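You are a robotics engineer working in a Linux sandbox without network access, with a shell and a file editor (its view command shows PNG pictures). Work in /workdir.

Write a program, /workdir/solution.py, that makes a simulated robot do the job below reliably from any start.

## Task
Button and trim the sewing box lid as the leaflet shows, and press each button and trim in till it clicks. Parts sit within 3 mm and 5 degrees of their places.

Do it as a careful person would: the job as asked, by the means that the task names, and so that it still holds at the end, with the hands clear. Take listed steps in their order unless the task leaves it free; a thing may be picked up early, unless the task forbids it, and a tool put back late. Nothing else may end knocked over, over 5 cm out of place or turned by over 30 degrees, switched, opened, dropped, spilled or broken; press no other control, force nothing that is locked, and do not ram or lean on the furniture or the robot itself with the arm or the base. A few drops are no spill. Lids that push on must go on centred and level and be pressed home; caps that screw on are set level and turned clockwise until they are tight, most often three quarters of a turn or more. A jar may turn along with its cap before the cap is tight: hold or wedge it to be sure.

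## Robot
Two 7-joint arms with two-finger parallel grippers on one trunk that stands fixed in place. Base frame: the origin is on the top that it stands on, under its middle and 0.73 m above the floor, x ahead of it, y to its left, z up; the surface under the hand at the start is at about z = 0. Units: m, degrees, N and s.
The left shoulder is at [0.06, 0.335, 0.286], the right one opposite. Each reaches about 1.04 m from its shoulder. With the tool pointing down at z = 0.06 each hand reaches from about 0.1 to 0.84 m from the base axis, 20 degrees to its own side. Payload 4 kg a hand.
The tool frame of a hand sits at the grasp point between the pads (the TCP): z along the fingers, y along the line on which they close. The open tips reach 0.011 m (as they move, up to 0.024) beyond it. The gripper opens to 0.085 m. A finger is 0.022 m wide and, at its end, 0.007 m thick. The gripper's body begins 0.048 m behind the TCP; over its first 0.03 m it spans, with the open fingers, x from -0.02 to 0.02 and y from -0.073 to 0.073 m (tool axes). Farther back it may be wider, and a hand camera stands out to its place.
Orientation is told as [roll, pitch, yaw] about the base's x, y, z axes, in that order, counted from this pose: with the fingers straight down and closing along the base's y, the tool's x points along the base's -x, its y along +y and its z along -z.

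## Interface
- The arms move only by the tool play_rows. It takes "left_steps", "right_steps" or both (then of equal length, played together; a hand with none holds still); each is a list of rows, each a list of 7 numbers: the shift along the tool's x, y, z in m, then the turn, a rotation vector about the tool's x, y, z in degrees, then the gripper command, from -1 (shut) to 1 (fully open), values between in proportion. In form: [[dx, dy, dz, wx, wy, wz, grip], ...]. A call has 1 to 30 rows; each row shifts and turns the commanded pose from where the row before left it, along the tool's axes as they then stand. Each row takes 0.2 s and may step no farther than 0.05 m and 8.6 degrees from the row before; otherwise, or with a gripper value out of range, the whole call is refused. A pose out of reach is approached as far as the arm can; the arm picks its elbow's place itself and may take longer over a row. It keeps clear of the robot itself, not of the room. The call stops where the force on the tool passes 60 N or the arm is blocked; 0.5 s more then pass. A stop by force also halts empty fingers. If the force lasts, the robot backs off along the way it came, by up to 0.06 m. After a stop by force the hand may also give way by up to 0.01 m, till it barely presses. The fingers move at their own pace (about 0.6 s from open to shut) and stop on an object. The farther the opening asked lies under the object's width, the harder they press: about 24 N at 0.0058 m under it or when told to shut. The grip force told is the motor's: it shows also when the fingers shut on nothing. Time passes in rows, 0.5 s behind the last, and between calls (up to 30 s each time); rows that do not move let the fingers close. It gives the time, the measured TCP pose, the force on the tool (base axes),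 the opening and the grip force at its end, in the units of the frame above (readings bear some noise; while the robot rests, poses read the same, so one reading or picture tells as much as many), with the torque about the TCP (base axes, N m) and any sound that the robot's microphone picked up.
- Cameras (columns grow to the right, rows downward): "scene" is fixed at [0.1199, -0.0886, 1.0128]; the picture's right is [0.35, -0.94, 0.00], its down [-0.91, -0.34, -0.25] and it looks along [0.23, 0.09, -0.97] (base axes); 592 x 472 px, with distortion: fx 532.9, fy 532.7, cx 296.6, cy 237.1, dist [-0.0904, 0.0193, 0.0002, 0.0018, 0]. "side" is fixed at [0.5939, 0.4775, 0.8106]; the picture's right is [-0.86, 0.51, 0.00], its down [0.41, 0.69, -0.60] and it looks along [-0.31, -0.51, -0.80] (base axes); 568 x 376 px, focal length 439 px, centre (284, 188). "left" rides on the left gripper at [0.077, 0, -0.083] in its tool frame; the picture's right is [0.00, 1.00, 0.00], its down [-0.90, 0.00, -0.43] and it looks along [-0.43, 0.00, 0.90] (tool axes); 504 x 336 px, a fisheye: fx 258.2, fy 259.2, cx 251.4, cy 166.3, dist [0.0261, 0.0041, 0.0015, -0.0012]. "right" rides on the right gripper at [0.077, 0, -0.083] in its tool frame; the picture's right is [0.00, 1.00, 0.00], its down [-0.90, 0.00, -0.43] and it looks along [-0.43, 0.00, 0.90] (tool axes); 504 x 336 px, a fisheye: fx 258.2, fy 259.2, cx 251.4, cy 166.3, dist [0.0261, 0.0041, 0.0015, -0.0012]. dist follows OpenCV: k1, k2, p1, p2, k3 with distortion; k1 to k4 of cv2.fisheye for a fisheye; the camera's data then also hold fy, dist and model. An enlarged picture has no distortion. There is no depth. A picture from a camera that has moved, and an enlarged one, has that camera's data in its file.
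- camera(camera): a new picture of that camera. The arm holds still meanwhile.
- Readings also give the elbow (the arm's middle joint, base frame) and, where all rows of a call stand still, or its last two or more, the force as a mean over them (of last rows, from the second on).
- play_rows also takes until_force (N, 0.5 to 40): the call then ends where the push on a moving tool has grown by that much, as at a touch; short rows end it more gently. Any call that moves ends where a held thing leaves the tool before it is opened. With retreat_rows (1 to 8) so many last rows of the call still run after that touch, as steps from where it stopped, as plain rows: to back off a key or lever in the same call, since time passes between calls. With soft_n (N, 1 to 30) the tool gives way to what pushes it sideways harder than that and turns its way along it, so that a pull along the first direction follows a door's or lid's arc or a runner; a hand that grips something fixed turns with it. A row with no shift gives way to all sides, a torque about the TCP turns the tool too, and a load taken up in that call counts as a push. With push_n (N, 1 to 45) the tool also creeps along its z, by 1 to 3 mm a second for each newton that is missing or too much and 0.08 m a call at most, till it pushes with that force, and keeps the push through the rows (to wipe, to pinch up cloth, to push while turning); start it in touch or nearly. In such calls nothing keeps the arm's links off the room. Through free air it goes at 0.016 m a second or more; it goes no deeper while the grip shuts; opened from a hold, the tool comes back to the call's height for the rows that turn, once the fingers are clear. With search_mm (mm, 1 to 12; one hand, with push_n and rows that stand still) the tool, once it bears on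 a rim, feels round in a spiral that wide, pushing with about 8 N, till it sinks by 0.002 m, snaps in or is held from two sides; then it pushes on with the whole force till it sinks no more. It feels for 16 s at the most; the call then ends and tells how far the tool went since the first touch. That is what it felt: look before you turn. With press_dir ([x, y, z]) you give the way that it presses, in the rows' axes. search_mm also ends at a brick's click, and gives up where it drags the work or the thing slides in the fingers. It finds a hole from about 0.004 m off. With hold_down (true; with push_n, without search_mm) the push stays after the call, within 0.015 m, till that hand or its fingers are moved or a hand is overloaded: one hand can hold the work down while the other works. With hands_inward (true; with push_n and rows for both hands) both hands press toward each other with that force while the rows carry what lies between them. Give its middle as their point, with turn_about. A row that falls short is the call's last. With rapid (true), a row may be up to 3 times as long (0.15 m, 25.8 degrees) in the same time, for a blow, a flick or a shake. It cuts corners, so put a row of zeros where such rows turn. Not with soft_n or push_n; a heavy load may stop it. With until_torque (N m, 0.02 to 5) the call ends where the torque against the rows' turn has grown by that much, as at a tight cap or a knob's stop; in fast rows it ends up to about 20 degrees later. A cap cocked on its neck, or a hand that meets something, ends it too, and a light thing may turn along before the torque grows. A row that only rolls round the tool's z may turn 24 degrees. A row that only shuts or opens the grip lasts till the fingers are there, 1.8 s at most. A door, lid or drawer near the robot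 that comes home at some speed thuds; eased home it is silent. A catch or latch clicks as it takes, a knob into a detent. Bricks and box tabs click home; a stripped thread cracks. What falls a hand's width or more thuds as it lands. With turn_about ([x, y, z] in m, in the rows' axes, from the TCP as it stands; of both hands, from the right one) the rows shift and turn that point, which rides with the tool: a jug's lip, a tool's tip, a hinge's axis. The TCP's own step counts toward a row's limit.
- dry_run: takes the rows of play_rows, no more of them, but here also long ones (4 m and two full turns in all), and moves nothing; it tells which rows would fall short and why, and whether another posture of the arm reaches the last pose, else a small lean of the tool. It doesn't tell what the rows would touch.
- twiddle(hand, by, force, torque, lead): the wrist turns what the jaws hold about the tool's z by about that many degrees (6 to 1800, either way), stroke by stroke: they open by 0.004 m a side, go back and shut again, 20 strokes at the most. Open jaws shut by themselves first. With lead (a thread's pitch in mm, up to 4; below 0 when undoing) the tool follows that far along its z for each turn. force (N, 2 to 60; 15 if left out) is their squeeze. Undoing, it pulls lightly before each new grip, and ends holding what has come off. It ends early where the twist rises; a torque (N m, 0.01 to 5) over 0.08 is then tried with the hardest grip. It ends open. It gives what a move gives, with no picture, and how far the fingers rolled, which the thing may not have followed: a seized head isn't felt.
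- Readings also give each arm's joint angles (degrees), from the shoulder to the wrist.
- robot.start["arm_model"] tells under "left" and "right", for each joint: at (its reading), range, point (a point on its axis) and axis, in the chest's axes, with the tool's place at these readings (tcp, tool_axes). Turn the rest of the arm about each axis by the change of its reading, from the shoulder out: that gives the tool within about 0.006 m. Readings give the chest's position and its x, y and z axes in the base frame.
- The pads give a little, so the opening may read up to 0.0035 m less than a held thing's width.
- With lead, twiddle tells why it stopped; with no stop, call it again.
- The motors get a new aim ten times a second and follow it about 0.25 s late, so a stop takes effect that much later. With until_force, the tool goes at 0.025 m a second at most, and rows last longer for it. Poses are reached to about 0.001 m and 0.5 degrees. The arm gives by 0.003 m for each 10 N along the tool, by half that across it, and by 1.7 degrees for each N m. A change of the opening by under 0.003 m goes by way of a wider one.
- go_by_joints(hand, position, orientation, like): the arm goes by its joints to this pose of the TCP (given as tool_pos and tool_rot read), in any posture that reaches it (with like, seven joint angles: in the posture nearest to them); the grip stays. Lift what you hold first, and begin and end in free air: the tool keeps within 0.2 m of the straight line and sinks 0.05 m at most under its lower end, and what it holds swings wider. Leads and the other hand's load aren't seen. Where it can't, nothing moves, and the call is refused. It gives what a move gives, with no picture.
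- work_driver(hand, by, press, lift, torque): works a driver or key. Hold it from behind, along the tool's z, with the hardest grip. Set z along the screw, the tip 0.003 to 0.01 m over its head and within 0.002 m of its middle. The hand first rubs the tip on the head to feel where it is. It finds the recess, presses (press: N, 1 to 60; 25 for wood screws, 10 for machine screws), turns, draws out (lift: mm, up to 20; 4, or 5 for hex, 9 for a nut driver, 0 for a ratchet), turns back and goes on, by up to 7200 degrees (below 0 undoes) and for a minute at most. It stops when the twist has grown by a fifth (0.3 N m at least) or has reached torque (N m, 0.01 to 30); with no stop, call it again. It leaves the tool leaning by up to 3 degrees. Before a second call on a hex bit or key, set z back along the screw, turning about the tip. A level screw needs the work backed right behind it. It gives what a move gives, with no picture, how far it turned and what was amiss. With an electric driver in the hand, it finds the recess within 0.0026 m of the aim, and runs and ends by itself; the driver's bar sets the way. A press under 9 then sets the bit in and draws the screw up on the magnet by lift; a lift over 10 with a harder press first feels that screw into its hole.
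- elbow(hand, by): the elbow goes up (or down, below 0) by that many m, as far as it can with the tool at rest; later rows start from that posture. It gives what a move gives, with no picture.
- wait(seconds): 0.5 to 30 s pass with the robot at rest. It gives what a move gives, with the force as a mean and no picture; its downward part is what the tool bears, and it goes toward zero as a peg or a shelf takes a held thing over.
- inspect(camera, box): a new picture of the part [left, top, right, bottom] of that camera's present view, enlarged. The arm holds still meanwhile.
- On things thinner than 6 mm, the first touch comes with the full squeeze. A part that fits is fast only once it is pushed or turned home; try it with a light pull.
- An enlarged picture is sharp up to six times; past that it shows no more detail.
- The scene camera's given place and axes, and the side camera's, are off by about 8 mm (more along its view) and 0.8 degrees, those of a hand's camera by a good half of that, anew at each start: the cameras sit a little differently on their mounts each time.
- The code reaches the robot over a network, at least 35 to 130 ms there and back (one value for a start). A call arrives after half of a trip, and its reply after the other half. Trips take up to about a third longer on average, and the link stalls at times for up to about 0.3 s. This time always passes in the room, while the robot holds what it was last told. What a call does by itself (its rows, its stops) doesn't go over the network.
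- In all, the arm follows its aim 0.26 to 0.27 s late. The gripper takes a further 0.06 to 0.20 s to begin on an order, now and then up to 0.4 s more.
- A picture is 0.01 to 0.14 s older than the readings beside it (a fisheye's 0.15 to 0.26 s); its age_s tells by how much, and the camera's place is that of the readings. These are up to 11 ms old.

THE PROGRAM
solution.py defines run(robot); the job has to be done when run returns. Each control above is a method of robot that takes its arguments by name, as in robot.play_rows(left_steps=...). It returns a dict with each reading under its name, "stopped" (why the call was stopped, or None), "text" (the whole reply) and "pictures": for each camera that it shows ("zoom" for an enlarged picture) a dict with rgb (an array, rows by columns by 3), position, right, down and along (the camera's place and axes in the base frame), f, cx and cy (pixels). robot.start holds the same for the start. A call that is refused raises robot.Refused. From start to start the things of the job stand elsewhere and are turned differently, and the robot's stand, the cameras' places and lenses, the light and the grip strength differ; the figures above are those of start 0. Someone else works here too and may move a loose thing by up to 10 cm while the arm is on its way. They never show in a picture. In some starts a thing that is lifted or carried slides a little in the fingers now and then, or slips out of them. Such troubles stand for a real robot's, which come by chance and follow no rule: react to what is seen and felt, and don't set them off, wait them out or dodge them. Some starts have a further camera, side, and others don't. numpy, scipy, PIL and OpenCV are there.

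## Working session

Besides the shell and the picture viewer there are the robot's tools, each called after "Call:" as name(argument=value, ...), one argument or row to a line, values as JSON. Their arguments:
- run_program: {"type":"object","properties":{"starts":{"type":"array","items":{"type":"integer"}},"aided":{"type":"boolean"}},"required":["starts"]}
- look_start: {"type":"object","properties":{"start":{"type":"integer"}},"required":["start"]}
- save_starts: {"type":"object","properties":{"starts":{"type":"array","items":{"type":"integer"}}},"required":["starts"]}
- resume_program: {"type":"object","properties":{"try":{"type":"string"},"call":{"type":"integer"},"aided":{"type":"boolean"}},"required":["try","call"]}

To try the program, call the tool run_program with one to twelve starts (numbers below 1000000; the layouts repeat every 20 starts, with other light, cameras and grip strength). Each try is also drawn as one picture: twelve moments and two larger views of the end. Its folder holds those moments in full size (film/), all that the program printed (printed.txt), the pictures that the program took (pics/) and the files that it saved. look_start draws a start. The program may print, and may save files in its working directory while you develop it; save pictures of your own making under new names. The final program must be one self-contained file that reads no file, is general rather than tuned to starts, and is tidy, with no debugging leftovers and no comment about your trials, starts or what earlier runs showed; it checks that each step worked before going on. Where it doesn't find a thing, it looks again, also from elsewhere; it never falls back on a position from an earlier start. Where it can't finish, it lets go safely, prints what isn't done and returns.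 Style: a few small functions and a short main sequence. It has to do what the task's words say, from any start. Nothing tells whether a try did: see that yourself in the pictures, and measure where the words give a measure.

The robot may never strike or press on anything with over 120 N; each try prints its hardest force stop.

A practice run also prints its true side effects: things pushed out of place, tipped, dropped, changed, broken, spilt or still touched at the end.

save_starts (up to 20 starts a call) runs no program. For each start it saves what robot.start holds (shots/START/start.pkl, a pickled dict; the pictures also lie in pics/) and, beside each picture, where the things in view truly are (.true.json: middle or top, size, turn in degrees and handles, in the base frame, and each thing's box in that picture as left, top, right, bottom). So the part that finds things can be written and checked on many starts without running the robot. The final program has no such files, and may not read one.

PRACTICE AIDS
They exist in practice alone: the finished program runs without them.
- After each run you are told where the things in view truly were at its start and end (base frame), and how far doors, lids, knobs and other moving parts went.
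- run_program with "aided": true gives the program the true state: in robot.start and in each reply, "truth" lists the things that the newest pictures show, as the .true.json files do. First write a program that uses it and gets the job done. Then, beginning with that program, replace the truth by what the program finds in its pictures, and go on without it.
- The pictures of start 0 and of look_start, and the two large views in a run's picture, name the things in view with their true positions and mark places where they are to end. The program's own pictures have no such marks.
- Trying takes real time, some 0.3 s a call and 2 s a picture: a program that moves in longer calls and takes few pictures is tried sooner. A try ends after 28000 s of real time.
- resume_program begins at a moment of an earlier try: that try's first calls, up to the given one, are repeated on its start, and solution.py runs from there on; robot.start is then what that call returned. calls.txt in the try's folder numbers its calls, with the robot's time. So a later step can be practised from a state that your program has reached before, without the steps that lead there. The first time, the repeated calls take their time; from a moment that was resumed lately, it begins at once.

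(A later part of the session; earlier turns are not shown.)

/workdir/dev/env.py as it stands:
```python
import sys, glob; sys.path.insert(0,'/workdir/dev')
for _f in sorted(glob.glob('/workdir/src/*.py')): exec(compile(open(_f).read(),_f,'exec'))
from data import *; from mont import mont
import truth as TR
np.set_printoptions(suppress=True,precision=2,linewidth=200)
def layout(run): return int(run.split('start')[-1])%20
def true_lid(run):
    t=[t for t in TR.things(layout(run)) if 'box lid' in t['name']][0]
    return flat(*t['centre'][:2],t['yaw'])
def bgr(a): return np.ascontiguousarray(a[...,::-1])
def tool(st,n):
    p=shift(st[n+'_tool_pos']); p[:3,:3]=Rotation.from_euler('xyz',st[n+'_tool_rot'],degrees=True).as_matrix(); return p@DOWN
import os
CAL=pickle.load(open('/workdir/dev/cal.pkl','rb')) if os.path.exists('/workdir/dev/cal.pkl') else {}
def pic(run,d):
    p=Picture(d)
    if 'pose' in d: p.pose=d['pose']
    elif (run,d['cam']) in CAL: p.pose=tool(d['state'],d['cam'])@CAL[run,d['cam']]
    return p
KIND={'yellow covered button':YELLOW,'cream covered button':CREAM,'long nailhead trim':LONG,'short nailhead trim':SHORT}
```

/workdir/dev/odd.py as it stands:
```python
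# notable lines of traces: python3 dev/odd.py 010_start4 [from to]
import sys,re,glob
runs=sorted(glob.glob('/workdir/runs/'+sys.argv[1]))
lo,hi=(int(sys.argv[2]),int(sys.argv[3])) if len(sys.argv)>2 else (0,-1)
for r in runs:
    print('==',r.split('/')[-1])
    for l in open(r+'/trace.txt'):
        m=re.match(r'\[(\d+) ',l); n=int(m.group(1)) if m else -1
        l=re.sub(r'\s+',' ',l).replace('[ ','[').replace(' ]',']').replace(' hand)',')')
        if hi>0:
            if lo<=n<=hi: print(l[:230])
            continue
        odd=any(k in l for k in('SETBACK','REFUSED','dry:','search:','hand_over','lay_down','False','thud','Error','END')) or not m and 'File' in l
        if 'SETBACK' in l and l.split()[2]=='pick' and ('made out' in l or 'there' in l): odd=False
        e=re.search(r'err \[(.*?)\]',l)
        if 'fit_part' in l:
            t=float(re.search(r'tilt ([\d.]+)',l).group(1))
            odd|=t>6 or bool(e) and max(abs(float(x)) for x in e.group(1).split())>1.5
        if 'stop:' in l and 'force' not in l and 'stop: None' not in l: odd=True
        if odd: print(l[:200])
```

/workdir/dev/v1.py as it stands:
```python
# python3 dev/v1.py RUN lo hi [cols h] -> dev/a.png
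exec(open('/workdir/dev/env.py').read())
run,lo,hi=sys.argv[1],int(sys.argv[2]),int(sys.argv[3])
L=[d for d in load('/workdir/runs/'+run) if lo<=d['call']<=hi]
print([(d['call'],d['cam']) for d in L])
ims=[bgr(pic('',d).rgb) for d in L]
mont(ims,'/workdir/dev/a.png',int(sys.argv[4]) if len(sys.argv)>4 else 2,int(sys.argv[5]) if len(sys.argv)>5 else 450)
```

Call:
run_program(
  starts=[62,64,66,69,70,71,72,74,76,77,78,79],
  aided=true,
)

```text
start 62: the program ran to its end; ended at 1052 s after 574 calls; force stops 0; side effects: none; picture: runs/015_start62/film.png
truly, at the start (base frame, m): tufted sewing box lid middle [0.38, -0.157, 0.019], turned -88.0 degrees; cream covered button middle [0.136, -0.031, 0.014], turned 38.0 degrees; yellow covered button middle [0.435, 0.119, 0.014], turned 144.0 degrees; cream covered button middle [0.181, 0.041, 0.014], turned 151.0 degrees; cream covered button middle [0.16, -0.135, 0.014], turned 93.0 degrees; yellow covered button middle [0.374, 0.134, 0.014], turned -63.0 degrees; cream covered button middle [0.251, -0.185, 0.014], turned -69.0 degrees; yellow covered button middle [0.534, 0.046, 0.014], turned 154.0 degrees; yellow covered button middle [0.196, -0.203, 0.014], turned 134.0 degrees; long nailhead trim middle [0.326, -0.332, 0.017], turned 9.0 degrees; long nailhead trim middle [0.338, -0.411, 0.017], turned 9.0 degrees; short nailhead trim middle [0.332, -0.371, 0.017], turned -81.0 degrees; short nailhead trim middle [0.415, -0.449, 0.014], turned -87.0 degrees; tufted lid leaflet middle [0.633, -0.196, 0.133], turned -90.0 degrees; blue remnant middle [0.31, -0.61, 0.013], its own corners [[0.208, -0.528, 0.005], [0.234, -0.691, 0.001], [0.364, -0.701, 0.001], [0.371, -0.531, 0.001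]], 38% lying open; red remnant middle [0.506, -0.609, 0.013], its own corners [[0.442, -0.546, 0.001], [0.416, -0.666, 0.003], [0.566, -0.694, 0.001], [0.598, -0.536, 0.009]], 39% lying open
truly, at the end (base frame, m): tufted sewing box lid middle [0.381, -0.157, 0.019], turned -88.0 degrees; cream covered button middle [0.336, -0.089, 0.028], turned 35.0 degrees; yellow covered button middle [0.382, -0.192, 0.028], turned 144.0 degrees; cream covered button middle [0.425, -0.226, 0.028], turned 164.0 degrees; cream covered button middle [0.341, -0.229, 0.028], turned 91.0 degrees; yellow covered button middle [0.423, -0.156, 0.028], turned -61.0 degrees; cream covered button middle [0.42, -0.086, 0.028], turned 24.0 degrees; yellow covered button middle [0.379, -0.123, 0.028], turned 150.0 degrees; yellow covered button middle [0.339, -0.159, 0.028], turned 136.0 degrees; long nailhead trim middle [0.464, -0.154, 0.027], turned 92.0 degrees; long nailhead trim middle [0.298, -0.161, 0.027], turned 92.0 degrees; short nailhead trim middle [0.376, -0.04, 0.027], turned -88.0 degrees; short nailhead trim middle [0.385, -0.275, 0.027], turned -88.0 degrees; brass toe cup middle [0.331, 0.579, 0.009], turned -90.0 degrees; blue remnant middle [0.31, -0.61, 0.013], its own corners [[0.208, -0.528, 0.005], [0.234, -0.691, 0.001], [0.364, -0.701, 0.001], [0.371, -0.531, 0.001]], 38% lying open; side stretcher middle [0.331, 0.465, 0.012], turned -90.0 degrees
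Looking again: the fingers did not get the cream button.
All buttons and trims are pressed home.

start 64: the program ran to its end; ended at 1064 s after 579 calls; force stops 0; side effects: none; picture: runs/015_start64/film.png
truly, at the start (base frame, m): tufted sewing box lid middle [0.353, -0.13, 0.019], turned -92.0 degrees; cream covered button middle [0.098, 0.001, 0.014], turned 163.0 degrees; yellow covered button middle [0.518, 0.153, 0.014], turned -106.0 degrees; cream covered button middle [0.162, 0.135, 0.014], turned -42.0 degrees; cream covered button middle [0.118, -0.079, 0.014], turned -108.0 degrees; yellow covered button middle [0.361, 0.163, 0.014], turned 174.0 degrees; cream covered button middle [0.491, -0.038, 0.014], turned 17.0 degrees; yellow covered button middle [0.445, 0.173, 0.014], turned -117.0 degrees; yellow covered button middle [0.221, 0.022, 0.014], turned -27.0 degrees; long nailhead trim middle [0.388, -0.299, 0.017], turned -2.0 degrees; long nailhead trim middle [0.386, -0.379, 0.017], turned -2.0 degrees; short nailhead trim middle [0.387, -0.339, 0.017], turned -92.0 degrees; short nailhead trim middle [0.385, -0.419, 0.017], turned -92.0 degrees; tufted lid leaflet middle [0.625, -0.14, 0.133], turned -90.0 degrees; trim rest middle [0.387, -0.359, 0.008], turned -92.0 degrees; red remnant middle [0.506, -0.559, 0.013], its own corners [[0.442, -0.496, 0.001], [0.417, -0.616, 0.003], [0.566, -0.644, 0.001], [0.598, -0.485, 0.009]], 39% lying open
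truly, at the end (base frame, m): tufted sewing box lid middle [0.354, -0.13, 0.019], turned -92.0 degrees; cream covered button middle [0.393, -0.202, 0.028], turned -106.0 degrees; yellow covered button middle [0.396, -0.132, 0.028], turned -12.0 degrees; cream covered button middle [0.398, -0.062, 0.028], turned -42.0 degrees; cream covered button middle [0.309, -0.199, 0.028], turned -112.0 degrees; yellow covered button middle [0.312, -0.129, 0.028], turned 179.0 degrees; cream covered button middle [0.314, -0.059, 0.028], turned 12.0 degrees; yellow covered button middle [0.352, -0.165, 0.028], turned -18.0 degrees; yellow covered button middle [0.355, -0.095, 0.028], turned -27.0 degrees; long nailhead trim middle [0.437, -0.133, 0.027], turned 88.0 degrees; long nailhead trim middle [0.271, -0.127, 0.027], turned 88.0 degrees; short nailhead trim middle [0.349, -0.248, 0.027], turned -92.0 degrees; short nailhead trim middle [0.358, -0.012, 0.027], turned -92.0 degrees; blue remnant middle [0.31, -0.56, 0.013], its own corners [[0.208, -0.478, 0.005], [0.234, -0.64, 0.001], [0.364, -0.65, 0.001], [0.371, -0.481, 0.001]], 38% lying open; side stretcher middle [0.331, 0.515, 0.012], turned -90.0 degrees; brass toe cup middle [0.331, 0.629, 0.009], turned -90.0 degrees
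Looking again: the yellow button is not where it was.
All buttons and trims are pressed home.

start 66: the program ran to its end; ended at 944 s after 518 calls; force stops 0; side effects: none; picture: runs/015_start66/film.png
truly, at the start (base frame, m): tufted sewing box lid middle [0.362, -0.181, 0.019], turned -88.0 degrees; cream covered button middle [0.365, 0.177, 0.014], turned 11.0 degrees; yellow covered button middle [0.199, 0.058, 0.014], turned 27.0 degrees; cream covered button middle [0.431, -0.022, 0.014], turned 24.0 degrees; cream covered button middle [0.173, -0.129, 0.014], turned 0.0 degrees; yellow covered button middle [0.546, 0.07, 0.014], turned 90.0 degrees; cream covered button middle [0.193, -0.186, 0.014], turned -118.0 degrees; yellow covered button middle [0.169, -0.083, 0.014], turned -1.0 degrees; yellow covered button middle [0.501, 0.097, 0.014], turned -82.0 degrees; long nailhead trim middle [0.355, -0.348, 0.017], turned 3.0 degrees; long nailhead trim middle [0.359, -0.428, 0.017], turned 3.0 degrees; short nailhead trim middle [0.357, -0.388, 0.017], turned -87.0 degrees; short nailhead trim middle [0.36, -0.468, 0.017], turned -87.0 degrees; blue remnant middle [0.31, -0.61, 0.013], its own corners [[0.208, -0.528, 0.005], [0.234, -0.69, 0.001], [0.364, -0.7, 0.001], [0.371, -0.531, 0.001]], 38% lying open; trim rest middle [0.358, -0.408, 0.008], turned -87.0 degrees; red remnant middle [0.506, -0.609, 0.013], its own corners [[0.442, -0.546, 0.001], [0.417, -0.666, 0.003], [0.566, -0.694, 0.001], [0.598, -0.535, 0.009]], 39% lying open
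truly, at the end (base frame, m): tufted sewing box lid middle [0.361, -0.181, 0.019], turned -88.0 degrees; cream covered button middle [0.405, -0.249, 0.028], turned 11.0 degrees; yellow covered button middle [0.36, -0.146, 0.028], turned 28.0 degrees; cream covered button middle [0.401, -0.11, 0.028], turned 23.0 degrees; cream covered button middle [0.318, -0.112, 0.028], turned 1.0 degrees; yellow covered button middle [0.403, -0.18, 0.028], turned 91.0 degrees; cream covered button middle [0.321, -0.252, 0.028], turned -119.0 degrees; yellow covered button middle [0.319, -0.182, 0.028], turned 1.0 degrees; yellow covered button middle [0.362, -0.216, 0.028], turned -77.0 degrees; long nailhead trim middle [0.278, -0.183, 0.027], turned 91.0 degrees; long nailhead trim middle [0.444, -0.178, 0.027], turned 92.0 degrees; short nailhead trim middle [0.365, -0.299, 0.027], turned -88.0 degrees; short nailhead trim middle [0.358, -0.063, 0.027], turned -88.0 degrees; brass toe cup middle [0.331, 0.579, 0.009], turned -90.0 degrees; blue remnant middle [0.31, -0.61, 0.013], its own corners [[0.208, -0.528, 0.005], [0.234, -0.69, 0.001], [0.364, -0.7, 0.001], [0.371, -0.531, 0.001]], 38% lying open; brass toe cup middle [0.331, 0.636, 0.009], turned -90.0 degrees
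All buttons and trims are pressed home.

start 69: the program ran to its end; ended at 1023 s after 566 calls; force stops 0; side effects: none; picture: runs/015_start69/film.png
truly, at the start (base frame, m): tufted sewing box lid middle [0.356, -0.175, 0.019], turned -90.0 degrees; cream covered button middle [0.485, -0.167, 0.014], turned 113.0 degrees; yellow covered button middle [0.551, 0.078, 0.014], turned 46.0 degrees; cream covered button middle [0.386, -0.031, 0.011], turned -1.0 degrees; cream covered button middle [0.177, 0.006, 0.014], turned -126.0 degrees; yellow covered button middle [0.229, -0.085, 0.014], turned -58.0 degrees; cream covered button middle [0.484, -0.214, 0.014], turned 179.0 degrees; yellow covered button middle [0.436, 0.144, 0.014], turned 89.0 degrees; yellow covered button middle [0.501, -0.041, 0.014], turned 110.0 degrees; long nailhead trim middle [0.356, -0.346, 0.017], turned -2.0 degrees; long nailhead trim middle [0.353, -0.426, 0.017], turned -2.0 degrees; short nailhead trim middle [0.355, -0.386, 0.017], turned -92.0 degrees; short nailhead trim middle [0.286, -0.477, 0.014], turned 96.0 degrees; button block middle [0.344, 0.071, 0.01], turned -89.0 degrees; tufted lid leaflet middle [0.625, -0.19, 0.133], turned -90.0 degrees; blue remnant middle [0.31, -0.61, 0.013], its own corners [[0.208, -0.528, 0.005], [0.234, -0.69, 0.001], [0.364, -0.7, 0.001], [0.371, -0.531, 0.001]], 38% lying open
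truly, at the end (base frame, m): tufted sewing box lid middle [0.356, -0.175, 0.019], turned -90.0 degrees; cream covered button middle [0.314, -0.105, 0.028], turned 122.0 degrees; yellow covered button middle [0.314, -0.175, 0.028], turned 45.0 degrees; cream covered button middle [0.398, -0.245, 0.028], turned -165.0 degrees; cream covered button middle [0.314, -0.245, 0.028], turned 151.0 degrees; yellow covered button middle [0.356, -0.21, 0.028], turned -61.0 degrees; cream covered button middle [0.398, -0.105, 0.028], turned 179.0 degrees; yellow covered button middle [0.398, -0.175, 0.028], turned 88.0 degrees; yellow covered button middle [0.356, -0.14, 0.028], turned 105.0 degrees; long nailhead trim middle [0.439, -0.175, 0.027], turned 90.0 degrees; long nailhead trim middle [0.273, -0.175, 0.027], turned 90.0 degrees; short nailhead trim middle [0.357, -0.057, 0.027], turned -90.0 degrees; short nailhead trim middle [0.356, -0.293, 0.027], turned -90.0 degrees; brass toe cup middle [0.331, 0.579, 0.009], turned -90.0 degrees; blue remnant middle [0.31, -0.61, 0.013], its own corners [[0.208, -0.528, 0.005], [0.234, -0.69, 0.001], [0.364, -0.7, 0.001], [0.371, -0.531, 0.001]], 38% lying open; brass toe cup middle [0.331, 0.636, 0.009], turned -90.0 degrees
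All buttons and trims are pressed home.

start 70: the program ran to its end; ended at 1152 s after 623 calls; force stops 0; side effects: none; picture: runs/015_start70/film.png
truly, at the start (base frame, m): tufted sewing box lid middle [0.363, -0.179, 0.019], turned -88.0 degrees; cream covered button middle [0.408, -0.031, 0.01], turned 0.0 degrees; yellow covered button middle [0.226, 0.031, 0.014], turned 145.0 degrees; cream covered button middle [0.223, -0.151, 0.014], turned 65.0 degrees; cream covered button middle [0.488, -0.055, 0.014], turned 0.0 degrees; yellow covered button middle [0.161, 0.063, 0.014], turned 175.0 degrees; cream covered button middle [0.546, 0.094, 0.014], turned -18.0 degrees; yellow covered button middle [0.158, -0.048, 0.014], turned -69.0 degrees; yellow covered button middle [0.153, -0.095, 0.014], turned 130.0 degrees; long nailhead trim middle [0.356, -0.345, 0.017], turned 0.0 degrees; long nailhead trim middle [0.356, -0.425, 0.017], turned 0.0 degrees; short nailhead trim middle [0.356, -0.385, 0.017], turned -90.0 degrees; short nailhead trim middle [0.265, -0.482, 0.013], turned 111.0 degrees; button block middle [0.399, 0.03, 0.01], turned -89.0 degrees; blue remnant middle [0.31, -0.61, 0.013], its own corners [[0.208, -0.528, 0.005], [0.234, -0.69, 0.001], [0.364, -0.7, 0.001], [0.371, -0.531, 0.001]], 38% lying open; red remnant middle [0.506, -0.609, 0.013], its own corners [[0.442, -0.546, 0.001], [0.417, -0.666, 0.003], [0.566, -0.694, 0.001], [0.598, -0.535, 0.009]], 39% lying open
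truly, at the end (base frame, m): tufted sewing box lid middle [0.363, -0.179, 0.019], turned -88.0 degrees; cream covered button middle [0.407, -0.247, 0.028], turned -44.0 degrees; yellow covered button middle [0.362, -0.144, 0.028], turned 144.0 degrees; cream covered button middle [0.319, -0.11, 0.028], turned -164.0 degrees; cream covered button middle [0.403, -0.108, 0.028], turned 2.0 degrees; yellow covered button middle [0.405, -0.177, 0.028], turned 93.0 degrees; cream covered button middle [0.323, -0.25, 0.028], turned -17.0 degrees; yellow covered button middle [0.364, -0.214, 0.028], turned -73.0 degrees; yellow covered button middle [0.321, -0.18, 0.028], turned 137.0 degrees; long nailhead trim middle [0.446, -0.176, 0.027], turned 92.0 degrees; long nailhead trim middle [0.28, -0.181, 0.027], turned 92.0 degrees; short nailhead trim middle [0.36, -0.061, 0.027], turned -89.0 degrees; short nailhead trim middle [0.367, -0.297, 0.027], turned 92.0 degrees; brass toe cup middle [0.331, 0.579, 0.009], turned -90.0 degrees; blue remnant middle [0.31, -0.61, 0.013], its own corners [[0.208, -0.528, 0.005], [0.234, -0.69, 0.001], [0.364, -0.7, 0.001], [0.371, -0.531, 0.001]], 38% lying open; brass toe cup middle [0.331, 0.636, 0.009], turned -90.0 degrees
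Looking again: the fingers did not get the cream button.
All buttons and trims are pressed home.

start 71: the program ran to its end; ended at 961 s after 524 calls; force stops 0; side effects: none; picture: runs/015_start71/film.png
truly, at the start (base frame, m): tufted sewing box lid middle [0.356, -0.175, 0.019], turned -90.0 degrees; cream covered button middle [0.131, -0.006, 0.014], turned -60.0 degrees; yellow covered button middle [0.49, -0.001, 0.014], turned 113.0 degrees; cream covered button middle [0.215, -0.039, 0.014], turned 33.0 degrees; cream covered button middle [0.393, 0.174, 0.014], turned -40.0 degrees; yellow covered button middle [0.181, -0.084, 0.014], turned 106.0 degrees; cream covered button middle [0.492, -0.099, 0.014], turned 111.0 degrees; yellow covered button middle [0.578, 0.118, 0.014], turned -135.0 degrees; yellow covered button middle [0.214, -0.201, 0.014], turned 30.0 degrees; long nailhead trim middle [0.351, -0.339, 0.017], turned 4.0 degrees; long nailhead trim middle [0.356, -0.419, 0.017], turned 4.0 degrees; short nailhead trim middle [0.353, -0.379, 0.017], turned -86.0 degrees; short nailhead trim middle [0.358, -0.459, 0.017], turned -86.0 degrees; tufted lid leaflet middle [0.621, -0.166, 0.133], turned -91.0 degrees; red remnant middle [0.506, -0.609, 0.013], its own corners [[0.442, -0.546, 0.001], [0.417, -0.666, 0.003], [0.566, -0.694, 0.001], [0.598, -0.535, 0.009]], 39% lying open; blue remnant middle [0.31, -0.61, 0.013], its own corners [[0.208, -0.528, 0.005], [0.234, -0.69, 0.001], [0.364, -0.7, 0.001], [0.371, -0.531, 0.001]], 38% lying open
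truly, at the end (base frame, m): tufted sewing box lid middle [0.356, -0.174, 0.019], turned -90.0 degrees; cream covered button middle [0.314, -0.104, 0.028], turned -60.0 degrees; yellow covered button middle [0.398, -0.174, 0.028], turned 116.0 degrees; cream covered button middle [0.314, -0.244, 0.028], turned 34.0 degrees; cream covered button middle [0.398, -0.244, 0.028], turned -128.0 degrees; yellow covered button middle [0.314, -0.174, 0.028], turned 106.0 degrees; cream covered button middle [0.398, -0.104, 0.028], turned 105.0 degrees; yellow covered button middle [0.356, -0.139, 0.028], turned -135.0 degrees; yellow covered button middle [0.356, -0.209, 0.028], turned 30.0 degrees; long nailhead trim middle [0.439, -0.174, 0.027], turned 90.0 degrees; long nailhead trim middle [0.273, -0.174, 0.027], turned 90.0 degrees; short nailhead trim middle [0.356, -0.056, 0.027], turned -90.0 degrees; short nailhead trim middle [0.356, -0.292, 0.027], turned 90.0 degrees; brass toe cup middle [0.331, 0.579, 0.009], turned -90.0 degrees; blue remnant middle [0.31, -0.61, 0.013], its own corners [[0.208, -0.528, 0.005], [0.234, -0.69, 0.001], [0.364, -0.7, 0.001], [0.371, -0.531, 0.001]], 38% lying open; brass toe cup middle [0.331, 0.636, 0.009], turned -90.0 degrees
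All buttons and trims are pressed home.

start 72: the program ran to its end; ended at 1334 s after 713 calls; force stops 0; side effects: none; picture: runs/015_start72/film.png
truly, at the start (base frame, m): tufted sewing box lid middle [0.356, -0.175, 0.019], turned -90.0 degrees; cream covered button middle [0.099, -0.067, 0.014], turned 84.0 degrees; yellow covered button middle [0.105, 0.052, 0.014], turned 60.0 degrees; cream covered button middle [0.49, -0.062, 0.014], turned -36.0 degrees; cream covered button middle [0.207, -0.005, 0.014], turned 167.0 degrees; yellow covered button middle [0.503, 0.12, 0.014], turned -101.0 degrees; cream covered button middle [0.202, -0.057, 0.014], turned -123.0 degrees; yellow covered button middle [0.529, 0.071, 0.014], turned -25.0 degrees; yellow covered button middle [0.299, -0.031, 0.014], turned 47.0 degrees; long nailhead trim middle [0.324, -0.35, 0.017], turned 2.0 degrees; long nailhead trim middle [0.327, -0.43, 0.017], turned 2.0 degrees; short nailhead trim middle [0.333, -0.39, 0.017], turned -97.0 degrees; short nailhead trim middle [0.237, -0.486, 0.013], turned 105.0 degrees; red remnant middle [0.506, -0.609, 0.013], its own corners [[0.442, -0.546, 0.001], [0.416, -0.666, 0.003], [0.566, -0.694, 0.001], [0.598, -0.536, 0.009]], 39% lying open; tufted lid leaflet middle [0.626, -0.217, 0.133], turned -90.0 degrees; blue remnant middle [0.31, -0.61, 0.013], its own corners [[0.208, -0.528, 0.005], [0.234, -0.691, 0.001], [0.364, -0.701, 0.001], [0.371, -0.531, 0.001]], 38% lying open
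truly, at the end (base frame, m): tufted sewing box lid middle [0.356, -0.175, 0.019], turned -90.0 degrees; cream covered button middle [0.398, -0.105, 0.028], turned 79.0 degrees; yellow covered button middle [0.356, -0.14, 0.028], turned -30.0 degrees; cream covered button middle [0.314, -0.105, 0.028], turned -31.0 degrees; cream covered button middle [0.398, -0.245, 0.028], turned 165.0 degrees; yellow covered button middle [0.356, -0.21, 0.028], turned 13.0 degrees; cream covered button middle [0.314, -0.245, 0.028], turned -124.0 degrees; yellow covered button middle [0.314, -0.175, 0.028], turned -23.0 degrees; yellow covered button middle [0.398, -0.175, 0.028], turned -49.0 degrees; long nailhead trim middle [0.439, -0.175, 0.027], turned 90.0 degrees; long nailhead trim middle [0.273, -0.175, 0.027], turned 90.0 degrees; short nailhead trim middle [0.356, -0.293, 0.027], turned -90.0 degrees; short nailhead trim middle [0.356, -0.057, 0.027], turned -90.0 degrees; brass toe cup middle [0.331, 0.579, 0.009], turned -90.0 degrees; blue remnant middle [0.31, -0.61, 0.013], its own corners [[0.208, -0.528, 0.005], [0.234, -0.691, 0.001], [0.364, -0.701, 0.001], [0.371, -0.531, 0.001]], 38% lying open; brass toe cup middle [0.331, 0.636, 0.009], turned -90.0 degrees
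Looking again: the yellow button slipped out of the fingers.
Looking again: the yellow button slipped out of the fingers.
Looking again: the fingers met something on their way to the yellow button.
Looking again: the fingers met something on their way to the yellow button.
Looking again: the fingers met something on their way to the yellow button.
Looking again: the fingers met something on their way to the yellow button.
All buttons and trims are pressed home.

start 74: the program ran to its end; ended at 1008 s after 521 calls; force stops 0; side effects: none; picture: runs/015_start74/film.png
truly, at the start (base frame, m): tufted sewing box lid middle [0.356, -0.075, 0.019], turned -90.0 degrees; cream covered button middle [0.11, -0.06, 0.014], turned 165.0 degrees; yellow covered button middle [0.431, 0.243, 0.014], turned 40.0 degrees; cream covered button middle [0.221, -0.12, 0.014], turned 126.0 degrees; cream covered button middle [0.486, 0.014, 0.014], turned 92.0 degrees; yellow covered button middle [0.495, 0.067, 0.014], turned -18.0 degrees; cream covered button middle [0.187, -0.028, 0.014], turned -32.0 degrees; yellow covered button middle [0.197, 0.198, 0.014], turned 141.0 degrees; yellow covered button middle [0.383, 0.21, 0.014], turned 32.0 degrees; long nailhead trim middle [0.373, -0.242, 0.017], turned -2.0 degrees; long nailhead trim middle [0.371, -0.322, 0.017], turned -2.0 degrees; short nailhead trim middle [0.372, -0.282, 0.017], turned -92.0 degrees; short nailhead trim middle [0.359, -0.415, 0.01], turned 96.0 degrees; tufted lid leaflet middle [0.625, -0.09, 0.133], turned -90.0 degrees; red remnant middle [0.506, -0.509, 0.013], its own corners [[0.442, -0.446, 0.001], [0.417, -0.566, 0.003], [0.566, -0.594, 0.001], [0.598,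 -0.435, 0.009]], 39% lying open; blue remnant middle [0.31, -0.51, 0.013], its own corners [[0.209, -0.426, 0.004], [0.234, -0.59, 0.001], [0.364, -0.6, 0.001], [0.371, -0.431, 0.001]], 38% lying open
truly, at the end (base frame, m): tufted sewing box lid middle [0.356, -0.075, 0.019], turned -90.0 degrees; cream covered button middle [0.314, -0.005, 0.028], turned 166.0 degrees; yellow covered button middle [0.398, -0.075, 0.028], turned 37.0 degrees; cream covered button middle [0.398, -0.145, 0.028], turned -149.0 degrees; cream covered button middle [0.398, -0.005, 0.028], turned 90.0 degrees; yellow covered button middle [0.314, -0.075, 0.028], turned -14.0 degrees; cream covered button middle [0.314, -0.145, 0.028], turned 61.0 degrees; yellow covered button middle [0.356, -0.04, 0.028], turned 136.0 degrees; yellow covered button middle [0.356, -0.11, 0.028], turned 33.0 degrees; long nailhead trim middle [0.273, -0.075, 0.027], turned 90.0 degrees; long nailhead trim middle [0.439, -0.075, 0.027], turned 90.0 degrees; short nailhead trim middle [0.356, 0.043, 0.027], turned -90.0 degrees; short nailhead trim middle [0.356, -0.193, 0.027], turned -90.0 degrees; blue remnant middle [0.31, -0.51, 0.013], its own corners [[0.208, -0.426, 0.004], [0.234, -0.59, 0.001], [0.364, -0.6, 0.001], [0.371, -0.431, 0.001]], 38% lying open; side stretcher middle [0.331, 0.565, 0.012], turned -90.0 degrees; short footstool rail middle [0.406, 0.58, 0.01], turned -90.0 degrees
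All buttons and trims are pressed home.

start 76: the program ran to its end; ended at 1759 s after 1153 calls; force stops 0; side effects: lid button1 on the floor; picture: runs/015_start76/film.png
truly, at the start (base frame, m): tufted sewing box lid middle [0.35, -0.058, 0.019], turned -91.0 degrees; cream covered button middle [0.505, 0.16, 0.014], turned 137.0 degrees; yellow covered button middle [0.162, 0.156, 0.014], turned 102.0 degrees; cream covered button middle [0.363, 0.202, 0.014], turned -98.0 degrees; cream covered button middle [0.495, 0.09, 0.014], turned -86.0 degrees; yellow covered button middle [0.505, 0.289, 0.014], turned -20.0 degrees; cream covered button middle [0.156, -0.049, 0.014], turned -48.0 degrees; yellow covered button middle [0.209, 0.076, 0.014], turned 102.0 degrees; yellow covered button middle [0.424, 0.216, 0.014], turned -88.0 degrees; long nailhead trim middle [0.376, -0.237, 0.017], turned 7.0 degrees; long nailhead trim middle [0.386, -0.317, 0.017], turned 7.0 degrees; short nailhead trim middle [0.381, -0.277, 0.017], turned -83.0 degrees; short nailhead trim middle [0.419, -0.409, 0.01], turned -99.0 degrees; button block middle [0.356, 0.135, 0.01], turned -90.0 degrees; red remnant middle [0.506, -0.509, 0.013], its own corners [[0.443, -0.447, 0.001], [0.417, -0.566, 0.003], [0.566, -0.594, 0.001], [0.598, -0.435, 0.009]], 39% lying open; trim rest middle [0.384, -0.297, 0.008], turned -83.0 degrees
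truly, at the end (base frame, m): tufted sewing box lid middle [0.35, -0.058, 0.019], turned -91.0 degrees; cream covered button middle [0.505, 0.16, 0.014], turned 137.0 degrees; yellow covered button middle [-1.275, 0.578, -0.719], turned -9.0 degrees; cream covered button middle [0.363, 0.202, 0.014], turned -98.0 degrees; cream covered button middle [0.495, 0.09, 0.014], turned -86.0 degrees; yellow covered button middle [0.308, -0.057, 0.028], turned -114.0 degrees; cream covered button middle [0.156, -0.049, 0.014], turned -48.0 degrees; yellow covered button middle [0.35, -0.023, 0.028], turned 103.0 degrees; yellow covered button middle [0.349, -0.093, 0.028], turned -91.0 degrees; long nailhead trim middle [0.376, -0.237, 0.017], turned 7.0 degrees; long nailhead trim middle [0.386, -0.317, 0.017], turned 7.0 degrees; short nailhead trim middle [0.381, -0.277, 0.017], turned -83.0 degrees; short nailhead trim middle [0.419, -0.409, 0.01], turned -99.0 degrees; blue remnant middle [0.31, -0.51, 0.013], its own corners [[0.208, -0.428, 0.005], [0.234, -0.59, 0.001], [0.364, -0.6, 0.001], [0.371, -0.431, 0.001]], 38% lying open; side stretcher middle [0.331, 0.565, 0.012], turned -90.0 degrees; short footstool rail middle [0.406, 0.58, 0.01], turned -90.0 degrees
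Looking again: the yellow button slipped out of the fingers.
Looking again: what lies there is no loose yellow button.
Looking again: what lies there is no loose yellow button.
Looking again: what lies there is no loose yellow button.
Looking again: what lies there is no loose yellow button.
Looking again: there is no yellow button at that place.
Looking again: what lies there is no loose yellow button.
Looking again: what lies there is no loose yellow button.
Looking again: what lies there is no loose yellow button.
Looking again: what lies there is no loose yellow button.
Looking again: there is no yellow button at that place.
Looking again: what lies there is no loose yellow button.
Looking again: what lies there is no loose yellow button.
Looking again: what lies there is no loose yellow button.
Looking again: what lies there is no loose yellow button.
Looking again: what lies there is no loose yellow button.
Looking again: what lies there is no loose yellow button.
Looking again: what lies there is no loose yellow button.
Looking again: what lies there is no loose yellow button.
Looking again: there is no yellow button at that place.
Looking again: what lies there is no loose yellow button.
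Looking again: what lies there is no loose yellow button.
Looking again: what lies there is no loose yellow button.
Looking again: what lies there is no loose yellow button.
Looking again: what lies there is no loose yellow button.
Stopped: no further yellow button could be fitted.
Not done: yellow button, cream button, cream button, cream button, cream button, long trim, long trim, short trim, short trim.

start 77: the program ran to its end; ended at 1149 s after 603 calls; force stops 0; side effects: none; picture: runs/015_start77/film.png
truly, at the start (base frame, m): tufted sewing box lid middle [0.357, -0.071, 0.019], turned -86.0 degrees; cream covered button middle [0.461, 0.257, 0.014], turned 106.0 degrees; yellow covered button middle [0.49, 0.045, 0.014], turned 2.0 degrees; cream covered button middle [0.273, 0.204, 0.014], turned 29.0 degrees; cream covered button middle [0.49, -0.005, 0.014], turned 4.0 degrees; yellow covered button middle [0.2, -0.141, 0.014], turned 24.0 degrees; cream covered button middle [0.104, 0.008, 0.014], turned -53.0 degrees; yellow covered button middle [0.177, 0.178, 0.014], turned 116.0 degrees; yellow covered button middle [0.507, 0.187, 0.014], turned -26.0 degrees; long nailhead trim middle [0.375, -0.241, 0.017], turned -3.0 degrees; long nailhead trim middle [0.371, -0.32, 0.017], turned -3.0 degrees; short nailhead trim middle [0.373, -0.28, 0.017], turned -93.0 degrees; short nailhead trim middle [0.37, -0.36, 0.017], turned -93.0 degrees; tufted lid leaflet middle [0.616, -0.103, 0.133], turned -91.0 degrees; trim rest middle [0.372, -0.3, 0.008], turned -93.0 degrees; button block middle [0.356, 0.135, 0.01], turned -90.0 degrees
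truly, at the end (base frame, m): tufted sewing box lid middle [0.357, -0.071, 0.019], turned -86.0 degrees; cream covered button middle [0.403, -0.138, 0.028], turned 19.0 degrees; yellow covered button middle [0.359, -0.106, 0.028], turned 6.0 degrees; cream covered button middle [0.395, 0.002, 0.028], turned 35.0 degrees; cream covered button middle [0.32, -0.143, 0.028], turned 8.0 degrees; yellow covered button middle [0.315, -0.073, 0.028], turned 33.0 degrees; cream covered button middle [0.311, -0.003, 0.028], turned -49.0 degrees; yellow covered button middle [0.355, -0.036, 0.028], turned 118.0 degrees; yellow covered button middle [0.399, -0.068, 0.028], turned -27.0 degrees; long nailhead trim middle [0.44, -0.066, 0.027], turned -86.0 degrees; long nailhead trim middle [0.274, -0.076, 0.027], turned 94.0 degrees; short nailhead trim middle [0.364, -0.189, 0.027], turned -86.0 degrees; short nailhead trim middle [0.35, 0.047, 0.027], turned -86.0 degrees; blue remnant middle [0.31, -0.51, 0.013], its own corners [[0.208, -0.428, 0.005], [0.234, -0.59, 0.001], [0.364, -0.6, 0.001], [0.371, -0.431, 0.001]], 38% lying open; side stretcher middle [0.331, 0.565, 0.012], turned -90.0 degrees; short footstool rail middle [0.406, 0.58, 0.01], turned -90.0 degrees
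Looking again: the long trim slipped out of the fingers.
Looking again: the short trim slipped out of the fingers.
Looking again: there is no short trim at that place.
All buttons and trims are pressed home.

start 78: the program ran to its end; ended at 1121 s after 602 calls; force stops 0; side effects: none; picture: runs/015_start78/film.png
truly, at the start (base frame, m): tufted sewing box lid middle [0.354, -0.175, 0.019], turned -92.0 degrees; cream covered button middle [0.155, -0.114, 0.014], turned 173.0 degrees; yellow covered button middle [0.517, 0.107, 0.014], turned 103.0 degrees; cream covered button middle [0.4, 0.105, 0.014], turned 174.0 degrees; cream covered button middle [0.48, -0.161, 0.014], turned 3.0 degrees; yellow covered button middle [0.364, 0.161, 0.014], turned 70.0 degrees; cream covered button middle [0.486, -0.116, 0.014], turned -46.0 degrees; yellow covered button middle [0.343, 0.096, 0.014], turned 178.0 degrees; yellow covered button middle [0.202, 0.005, 0.014], turned -15.0 degrees; long nailhead trim middle [0.356, -0.345, 0.017], turned 0.0 degrees; long nailhead trim middle [0.356, -0.425, 0.017], turned 0.0 degrees; short nailhead trim middle [0.356, -0.385, 0.017], turned -90.0 degrees; short nailhead trim middle [0.356, -0.465, 0.017], turned -90.0 degrees; tufted lid leaflet middle [0.621, -0.207, 0.133], turned -92.0 degrees; red remnant middle [0.506, -0.609, 0.013], its own corners [[0.442, -0.546, 0.001], [0.416, -0.666, 0.003], [0.566, -0.694, 0.001], [0.598, -0.536, 0.009]], 39% lying open; trim rest middle [0.356, -0.405, 0.008], turned -90.0 degrees
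truly, at the end (base frame, m): tufted sewing box lid middle [0.354, -0.175, 0.019], turned -92.0 degrees; cream covered button middle [0.31, -0.244, 0.028], turned 167.0 degrees; yellow covered button middle [0.353, -0.21, 0.028], turned 10.0 degrees; cream covered button middle [0.394, -0.246, 0.028], turned -34.0 degrees; cream covered button middle [0.398, -0.106, 0.028], turned 3.0 degrees; yellow covered button middle [0.396, -0.176, 0.028], turned 75.0 degrees; cream covered button middle [0.314, -0.104, 0.028], turned -50.0 degrees; yellow covered button middle [0.312, -0.174, 0.028], turned 180.0 degrees; yellow covered button middle [0.355, -0.14, 0.028], turned -16.0 degrees; long nailhead trim middle [0.271, -0.173, 0.027], turned 88.0 degrees; long nailhead trim middle [0.437, -0.177, 0.027], turned 89.0 degrees; short nailhead trim middle [0.357, -0.057, 0.027], turned -92.0 degrees; short nailhead trim middle [0.351, -0.293, 0.027], turned 89.0 degrees; brass toe cup middle [0.331, 0.579, 0.009], turned -90.0 degrees; blue remnant middle [0.31, -0.61, 0.013], its own corners [[0.208, -0.528, 0.005], [0.234, -0.691, 0.001], [0.364, -0.701, 0.001], [0.371, -0.531, 0.001]], 38% lying open; brass toe cup middle [0.331, 0.636, 0.009], turned -90.0 degrees
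Looking again: the cream button is not where it was.
All buttons and trims are pressed home.

start 79: the program ran to its end; ended at 1057 s after 581 calls; force stops 0; side effects: none; picture: runs/015_start79/film.png
truly, at the start (base frame, m): tufted sewing box lid middle [0.356, -0.175, 0.019], turned -90.0 degrees; cream covered button middle [0.469, 0.173, 0.014], turned 144.0 degrees; yellow covered button middle [0.21, -0.11, 0.014], turned -52.0 degrees; cream covered button middle [0.16, 0.034, 0.008], turned 121.0 degrees; cream covered button middle [0.435, 0.119, 0.014], turned -20.0 degrees; yellow covered button middle [0.204, -0.183, 0.014], turned 8.0 degrees; cream covered button middle [0.479, -0.166, 0.014], turned -56.0 degrees; yellow covered button middle [0.102, -0.056, 0.014], turned -152.0 degrees; yellow covered button middle [0.48, -0.025, 0.014], turned 121.0 degrees; long nailhead trim middle [0.334, -0.343, 0.017], turned 5.0 degrees; long nailhead trim middle [0.341, -0.423, 0.017], turned 5.0 degrees; short nailhead trim middle [0.338, -0.383, 0.017], turned -85.0 degrees; short nailhead trim middle [0.344, -0.463, 0.017], turned -85.0 degrees; tufted lid leaflet middle [0.618, -0.192, 0.133], turned -92.0 degrees; trim rest middle [0.339, -0.403, 0.008], turned -85.0 degrees; blue remnant middle [0.31, -0.61, 0.013], its own corners [[0.208, -0.528, 0.005], [0.234, -0.69, 0.001], [0.364, -0.7, 0.001], [0.371, -0.531, 0.001]], 38% lying open
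truly, at the end (base frame, m): tufted sewing box lid middle [0.357, -0.175, 0.019], turned -90.0 degrees; cream covered button middle [0.314, -0.244, 0.028], turned 142.0 degrees; yellow covered button middle [0.315, -0.174, 0.028], turned -57.0 degrees; cream covered button middle [0.399, -0.105, 0.028], turned 73.0 degrees; cream covered button middle [0.398, -0.245, 0.028], turned 46.0 degrees; yellow covered button middle [0.357, -0.21, 0.028], turned 4.0 degrees; cream covered button middle [0.315, -0.104, 0.028], turned -60.0 degrees; yellow covered button middle [0.399, -0.175, 0.028], turned -62.0 degrees; yellow covered button middle [0.357, -0.14, 0.028], turned 119.0 degrees; long nailhead trim middle [0.274, -0.174, 0.027], turned 90.0 degrees; long nailhead trim middle [0.44, -0.175, 0.027], turned 90.0 degrees; short nailhead trim middle [0.357, -0.057, 0.027], turned -90.0 degrees; short nailhead trim middle [0.356, -0.293, 0.027], turned 90.0 degrees; brass toe cup middle [0.331, 0.579, 0.009], turned -90.0 degrees; blue remnant middle [0.31, -0.61, 0.013], its own corners [[0.208, -0.528, 0.005], [0.234, -0.69, 0.001], [0.364, -0.7, 0.001], [0.371, -0.531, 0.001]], 38% lying open; brass toe cup middle [0.331, 0.636, 0.009], turned -90.0 degrees
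Looking again: the fingers did not get the cream button.
All buttons and trims are pressed home.
```

```bash
cd /workdir
python3 dev/odd.py '015_start76' | head -4; for s in 62 64 66 69 70 71 72 74 77 78 79; do python3 dev/odd.py "015_start$s" | grep -v END| cut -c1-150 | head -30; done
```

```text
== 015_start76
[112 205s] right stop: (right): the held thing left | heard None [307. -30.9 94.9] F [0.0, -0.9, -0.2] w 0.0001 
[112 205s] insert SETBACK the yellow button slipped out of the fingers 
[113 206s] right stop: None | heard thud, thud [307.3 -30.1 106.1] F [-0.2, 0.2, 0.2] w 0.0001 
== 015_start62
[308 551s] pick SETBACK the fingers did not get the cream button 
[324 570s] fit_part cream button n3 match 0.36 [198.8 113.1 8.2] tilt 54.9 err [-0.2 0.1 0.2] true tilt 57 
== 015_start64
[107 189s] pick SETBACK the yellow button is not where it was 
[122 203s] fit_part yellow button n3 match 0.44 [530.7 131.9 8.2] tilt 56.4 err [-0.3 -0.1 0.2] true tilt 57 
[202 352s] fit_part yellow button n3 match 0.51 [547.6 186.6 14.] tilt 179.3 err [0.6 0.6 -0.] true tilt 180 
[231 414s] hand_over right w 21.2 at [0.1 0. 24.5] 
[523 958s] right stop: in row 2 (right): it sank and | heard snap [357.5 -12.3 53.3] F [0.4, -0.2, 0.7] w 0.0143 
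[523 958s] search: stopped in row 2 (right): it sank and bears again, or is held from two sides; the commanded pose is now the measured one 
== 015_start66
== 015_start69
[325 578s] fit_part cream button n3 match 0.38 [386.3 -31. 10.9] tilt 89.5 err [0.3 0. 0.9] true tilt 90 
[344 622s] lay_down [177. 29.2 7.5] 
[355 633s] fit_part cream button n3 match 0.37 [173.5 27.4 8.1] tilt 55.5 err [0.5 0.4 0.1] true tilt 58 
[457 822s] right stop: in row 2 (right): it sank and | heard snap [439.4 -175. 51.7] F [-0.7, 0.3, 0.1] w 0.0141 
[457 822s] search: stopped in row 2 (right): it sank and bears again, or is held from two sides; the commanded pose is now the measured one 
== 015_start70
[223 417s] pick SETBACK the fingers did not get the cream button 
[238 433s] fit_part cream button n3 match 0.43 [139.4 -211. 13.7] tilt 179.6 err [-0.6 -0. -0.3] true tilt 180 
[271 498s] hand_over right w 21.0 at [0.3 0. 25.4] 
[384 700s] fit_part cream button n3 match 0.31 [408. -31.1 11.5] tilt 89.8 err [0. -0.1 1.5] true tilt 90 
[403 742s] lay_down [153.1 180. 6.5] 
[414 753s] fit_part cream button n3 match 0.48 [149.1 177.8 7.8] tilt 55.3 err [0.1 -0.2 -0.2] true tilt 58 
[570 1043s] right stop: in row 2 (right): it sank and | heard snap [359.6 -60.7 50.9] F [0.5, -0.2, 0.8] w 0.0141 
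[570 1043s] search: stopped in row 2 (right): it sank and bears again, or is held from two sides; the commanded pose is now the measured one 
== 015_start71
[472 859s] right stop: in row 2 (right): it sank and | heard snap [355.7 -56.4 51.3] F [0.6, -0.7, -0.3] w 0.014 
[472 859s] search: stopped in row 2 (right): it sank and bears again, or is held from two sides; the commanded pose is now the measured one 
== 015_start72
[107 200s] left stop: (left): the held thing left t | heard None [429.9 -73.8 99.6] F [-2.0, -0.8, 0.7] w 0.0002 
[107 200s] insert SETBACK the yellow button slipped out of the fingers 
[169 305s] fit_part yellow button n3 match 0.41 [299.5 -31. 13.9] tilt 178.2 err [0.5 0. -0.1] true tilt 180 
[179 328s] left stop: in row 8 (left): the held thi | heard None [299. -31.9 96.] F [0.1, -0.1, -0.4] w 0.0001 
[179 328s] pick SETBACK the yellow button slipped out of the fingers 
[191 342s] fit_part yellow button n3 match 0.41 [300.9 -31.2 13.8] tilt 178.9 err [-0.1 -0.2 -0.2] true tilt 180 
[217 402s] hand_over right w 21.8 at [0.3 -0. 24.6] 
[251 454s] fit_part yellow button n3 match 0.44 [483.6 70.9 11.5] tilt 90.2 err [0.6 -0.1 0.5] true tilt 90 
[257 470s] pick SETBACK the fingers met something on their way to the yellow button 
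[269 484s] fit_part yellow button n3 match 0.45 [483.3 70.8 11.2] tilt 90.3 err [0.3 -0.2 0.2] true tilt 90 
[275 504s] pick SETBACK the fingers met something on their way to the yellow button 
[287 517s] fit_part yellow button n3 match 0.46 [483.2 70.8 11.1] tilt 90.0 err [0.2 -0.2 0.1] true tilt 90 
[293 530s] pick SETBACK the fingers met something on their way to the yellow button 
[305 543s] fit_part yellow button n3 match 0.45 [483.2 71. 10.9] tilt 89.8 err [0.2 -0. -0.1] true tilt 90 
[311 564s] pick SETBACK the fingers met something on their way to the yellow button 
[324 580s] fit_part yellow button n3 match 0.44 [483.4 70.9 10.8] tilt 90.0 err [0.4 -0.1 -0.2] true tilt 90 
[342 628s] lay_down [178.7 -180. 8.2] 
[350 636s] travel SETBACK there is no free way left [226.3 -155.3 146.8] lean 4 yaw -120 -> [20.5 -187.2 115.5] lean 28 yaw -160 0.07696690582768746 0
[353 643s] fit_part yellow button n3 match 0.54 [170.9 -177.2 8.7] tilt 58.6 err [-0.1 -0.2 0.7] true tilt 58 
== 015_start74
[478 902s] fit_part short trim n3 match 0.17 [358.6 -414.5 10.] tilt 178.8 err [-0.4 0.5 -0.] true tilt 180 
[502 963s] hand_over left w 14.0 at [10. -0. 26.2] 
== 015_start77
[417 780s] right stop: in row 9 (right): the held th | heard None [374.7 -240.7 104.5] F [-0.5, 0.5, -0.3] w 0.0 
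[417 780s] pick SETBACK the long trim slipped out of the fingers 
[487 920s] right stop: (right): the held thing left | heard None [378.7 -37.1 97.1] F [0.9, 0.1, -0.5] w 0.0 
[487 920s] insert SETBACK the short trim slipped out of the fingers 
[491 924s] examine SETBACK there is no short trim at that place 
[509 949s] fit_part short trim n3 match 0.14 [408.4 -253.6 24.6] tilt 178.3 err [0.4 0.4 -1.4] true tilt 180 
[535 1009s] hand_over left w 13.9 at [0.2 -0. 25.6] 
[588 1118s] right stop: in row 2 (right): it sank and | heard snap [350.3 46.9 52.4] F [-0.6, -0.2, 0.5] w 0.0139 
[588 1118s] search: stopped in row 2 (right): it sank and bears again, or is held from two sides; the commanded pose is now the measured one 
== 015_start78
[304 565s] pick SETBACK the cream button is not where it was 
[323 588s] fit_part cream button n3 match 0.28 [491.1 141.7 10.9] tilt 90.6 err [0.1 -0.3 -0.1] true tilt 90 
[343 638s] lay_down [150.8 -180. 7.6] 
[354 651s] fit_part cream button n3 match 0.43 [146.2 -181.8 7.9] tilt 54.7 err [0.2 0.2 -0.1] true tilt 57 
== 015_start79
[250 434s] fit_part cream button n3 match 0.40 [159.7 33.5 8.4] tilt 55.5 err [-0.3 -0.5 0.4] true tilt 58 
[295 522s] pick SETBACK the fingers did not get the cream button 
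[350 610s] fit_part cream button n3 match 0.41 [471.1 60. 11.3] tilt 88.8 err [0.1 -0. 0.3] true tilt 90 
[371 661s] lay_down [153.8 -155.2 7.3] 
[380 668s] REFUSED go_by_joints it found no way there; nothing moved [-2.3 -184.9 123.2] [3.4 24.1 -142.6] left 
[380 668s] travel SETBACK it found no way there; nothing moved left [167.9 -65.8 147.9] lean 0 yaw -180 -> [-2.3 -184.9 123.2] lean 24 yaw -143 0.0708
[383 676s] fit_part cream button n3 match 0.37 [148.6 -152.2 7.8] tilt 54.9 err [0.6 -0.2 -0.2] true tilt 58 
[528 953s] right stop: in row 2 (right): it sank and | heard snap [357.1 -56.8 50.4] F [0.0, 0.4, 0.9] w 0.0137 
[528 953s] search: stopped in row 2 (right): it sank and bears again, or is held from two sides; the commanded pose is now the measured one 
```

```bash
cd /workdir; python3 dev/odd.py 015_start76 95 120; sed -n '108,114p' runs/015_start76/calls.txt; python3 dev/odd.py 015_start72 100 110; python3 dev/odd.py 015_start72 251 335 | cut -c1-170; python3 dev/v1.py 015_start72 241 275 4 330
```

```text
== 015_start76
[102 180s] fit_part yellow button n3 match 0.40 [161.3 155.1 13.4] tilt 2.1 err [-0.7 -0.9 -0.6] true tilt 0 
[107 192s] follow match 0.50 moved(tool) [-0.6 0.1 -2.3] by 18.3 [162.2 155.4 15.8] tilt 18.3 err [0.2 -0.6 1.8] true tilt 0 
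[111 202s] pick right w 20.9 lean in hand 0 at [-0.1 -0. 25.] [161.2 155.3 105.1] lean 0 yaw -0 
[112 205s] right stop: (right): the held thing left | heard None [307. -30.9 94.9] F [0.0, -0.9, -0.2] w 0.0001 
[112 205s] insert SETBACK the yellow button slipped out of the fingers 
[113 206s] right stop: None | heard thud, thud [307.3 -30.1 106.1] F [-0.2, 0.2, 0.2] w 0.0001 
108 197.8 s play_rows
109 199.0 s play_rows
110 200.2 s play_rows
111 202.5 s play_rows
112 205.0 s go_by_joints
113 206.4 s play_rows
114 211.2 s go_by_joints
== 015_start72
[100 185s] follow match 0.47 moved(tool) [-1.1 -0.2 -3.7] by 24.9 [502.2 120.4 17.1] tilt 24.9 err [-0.8 0.4 3.1] true tilt 0 
[106 198s] pick left w 21.5 lean in hand 0 at [-0.3 0. 24.5] [504.5 120.1 104.4] lean 0 yaw 180 
[107 200s] left stop: (left): the held thing left t | heard None [429.9 -73.8 99.6] F [-2.0, -0.8, 0.7] w 0.0002 
[107 200s] insert SETBACK the yellow button slipped out of the fingers 
== 015_start72
[251 454s] fit_part yellow button n3 match 0.44 [483.6 70.9 11.5] tilt 90.2 err [0.6 -0.1 0.5] true tilt 90 
[256 464s] follow match 0.50 moved(tool) [-1.4 -0.3 3.1] by 0.9 [482.9 72.2 8.4] tilt 89.4 err [-0.1 1.2 -2.6] true tilt 90 
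[257 470s] left stop: in row 27 (left): force as wa | heard None [489.3 66.5 34.5] F [-0.1, 0.8, -1.1] w 0.0308 
[257 470s] pick SETBACK the fingers met something on their way to the yellow button 
[269 484s] fit_part yellow button n3 match 0.45 [483.3 70.8 11.2] tilt 90.3 err [0.3 -0.2 0.2] true tilt 90 
[274 498s] follow match 0.56 moved(tool) [-1.7 -0. 3.2] by 1.8 [482.6 69. 8.1] tilt 91.8 err [-0.4 -2. -2.9] true tilt 90 
[275 504s] left stop: in row 26 (left): force as wa | heard None [489.1 66.1 35.3] F [-0.1, -0.3, -0.8] w 0.0308 
[275 504s] pick SETBACK the fingers met something on their way to the yellow button 
[287 517s] fit_part yellow button n3 match 0.46 [483.2 70.8 11.1] tilt 90.0 err [0.2 -0.2 0.1] true tilt 90 
[292 524s] follow match 0.34 moved(tool) [-1.2 -0.1 1.5] by 11.3 [483.1 70.3 9.2] tilt 78.7 err [0.1 -0.7 -1.8] true tilt 90 
[293 530s] left stop: in row 26 (left): force as wa | heard None [485.2 57.4 38.6] F [0.7, -0.3, 0.3] w 0.0308 
[293 530s] pick SETBACK the fingers met something on their way to the yellow button 
[305 543s] fit_part yellow button n3 match 0.45 [483.2 71. 10.9] tilt 89.8 err [0.2 -0. -0.1] true tilt 90 
[310 558s] follow match 0.54 moved(tool) [-0.9 -0.4 2.3] by 0.1 [483.4 72.6 9.] tilt 89.9 err [0.4 1.6 -2.] true tilt 90 
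[311 564s] left stop: in row 26 (left): force as wa | heard None [485.1 57.5 38.6] F [-0.1, 0.1, 0.3] w 0.0311 
[311 564s] pick SETBACK the fingers met something on their way to the yellow button 
[324 580s] fit_part yellow button n3 match 0.44 [483.4 70.9 10.8] tilt 90.0 err [0.4 -0.1 -0.2] true tilt 90 
[329 589s] follow match 0.51 moved(tool) [-1.1 -0.1 2.] by 0.1 [482.9 72. 8.8] tilt 89.9 err [-0.1 1. -2.2] true tilt 90 
[334 602s] pick left w 21.6 lean in hand 90 at [-4.7 -0. 20.] [488.8 65.4 103.6] lean 15 yaw 97 
[(243, 'left'), (245, 'left'), (248, 'left'), (251, 'left'), (256, 'left'), (261, 'left'), (263, 'left'), (266, 'left'), (269, 'left'), (274, 'left')]
```

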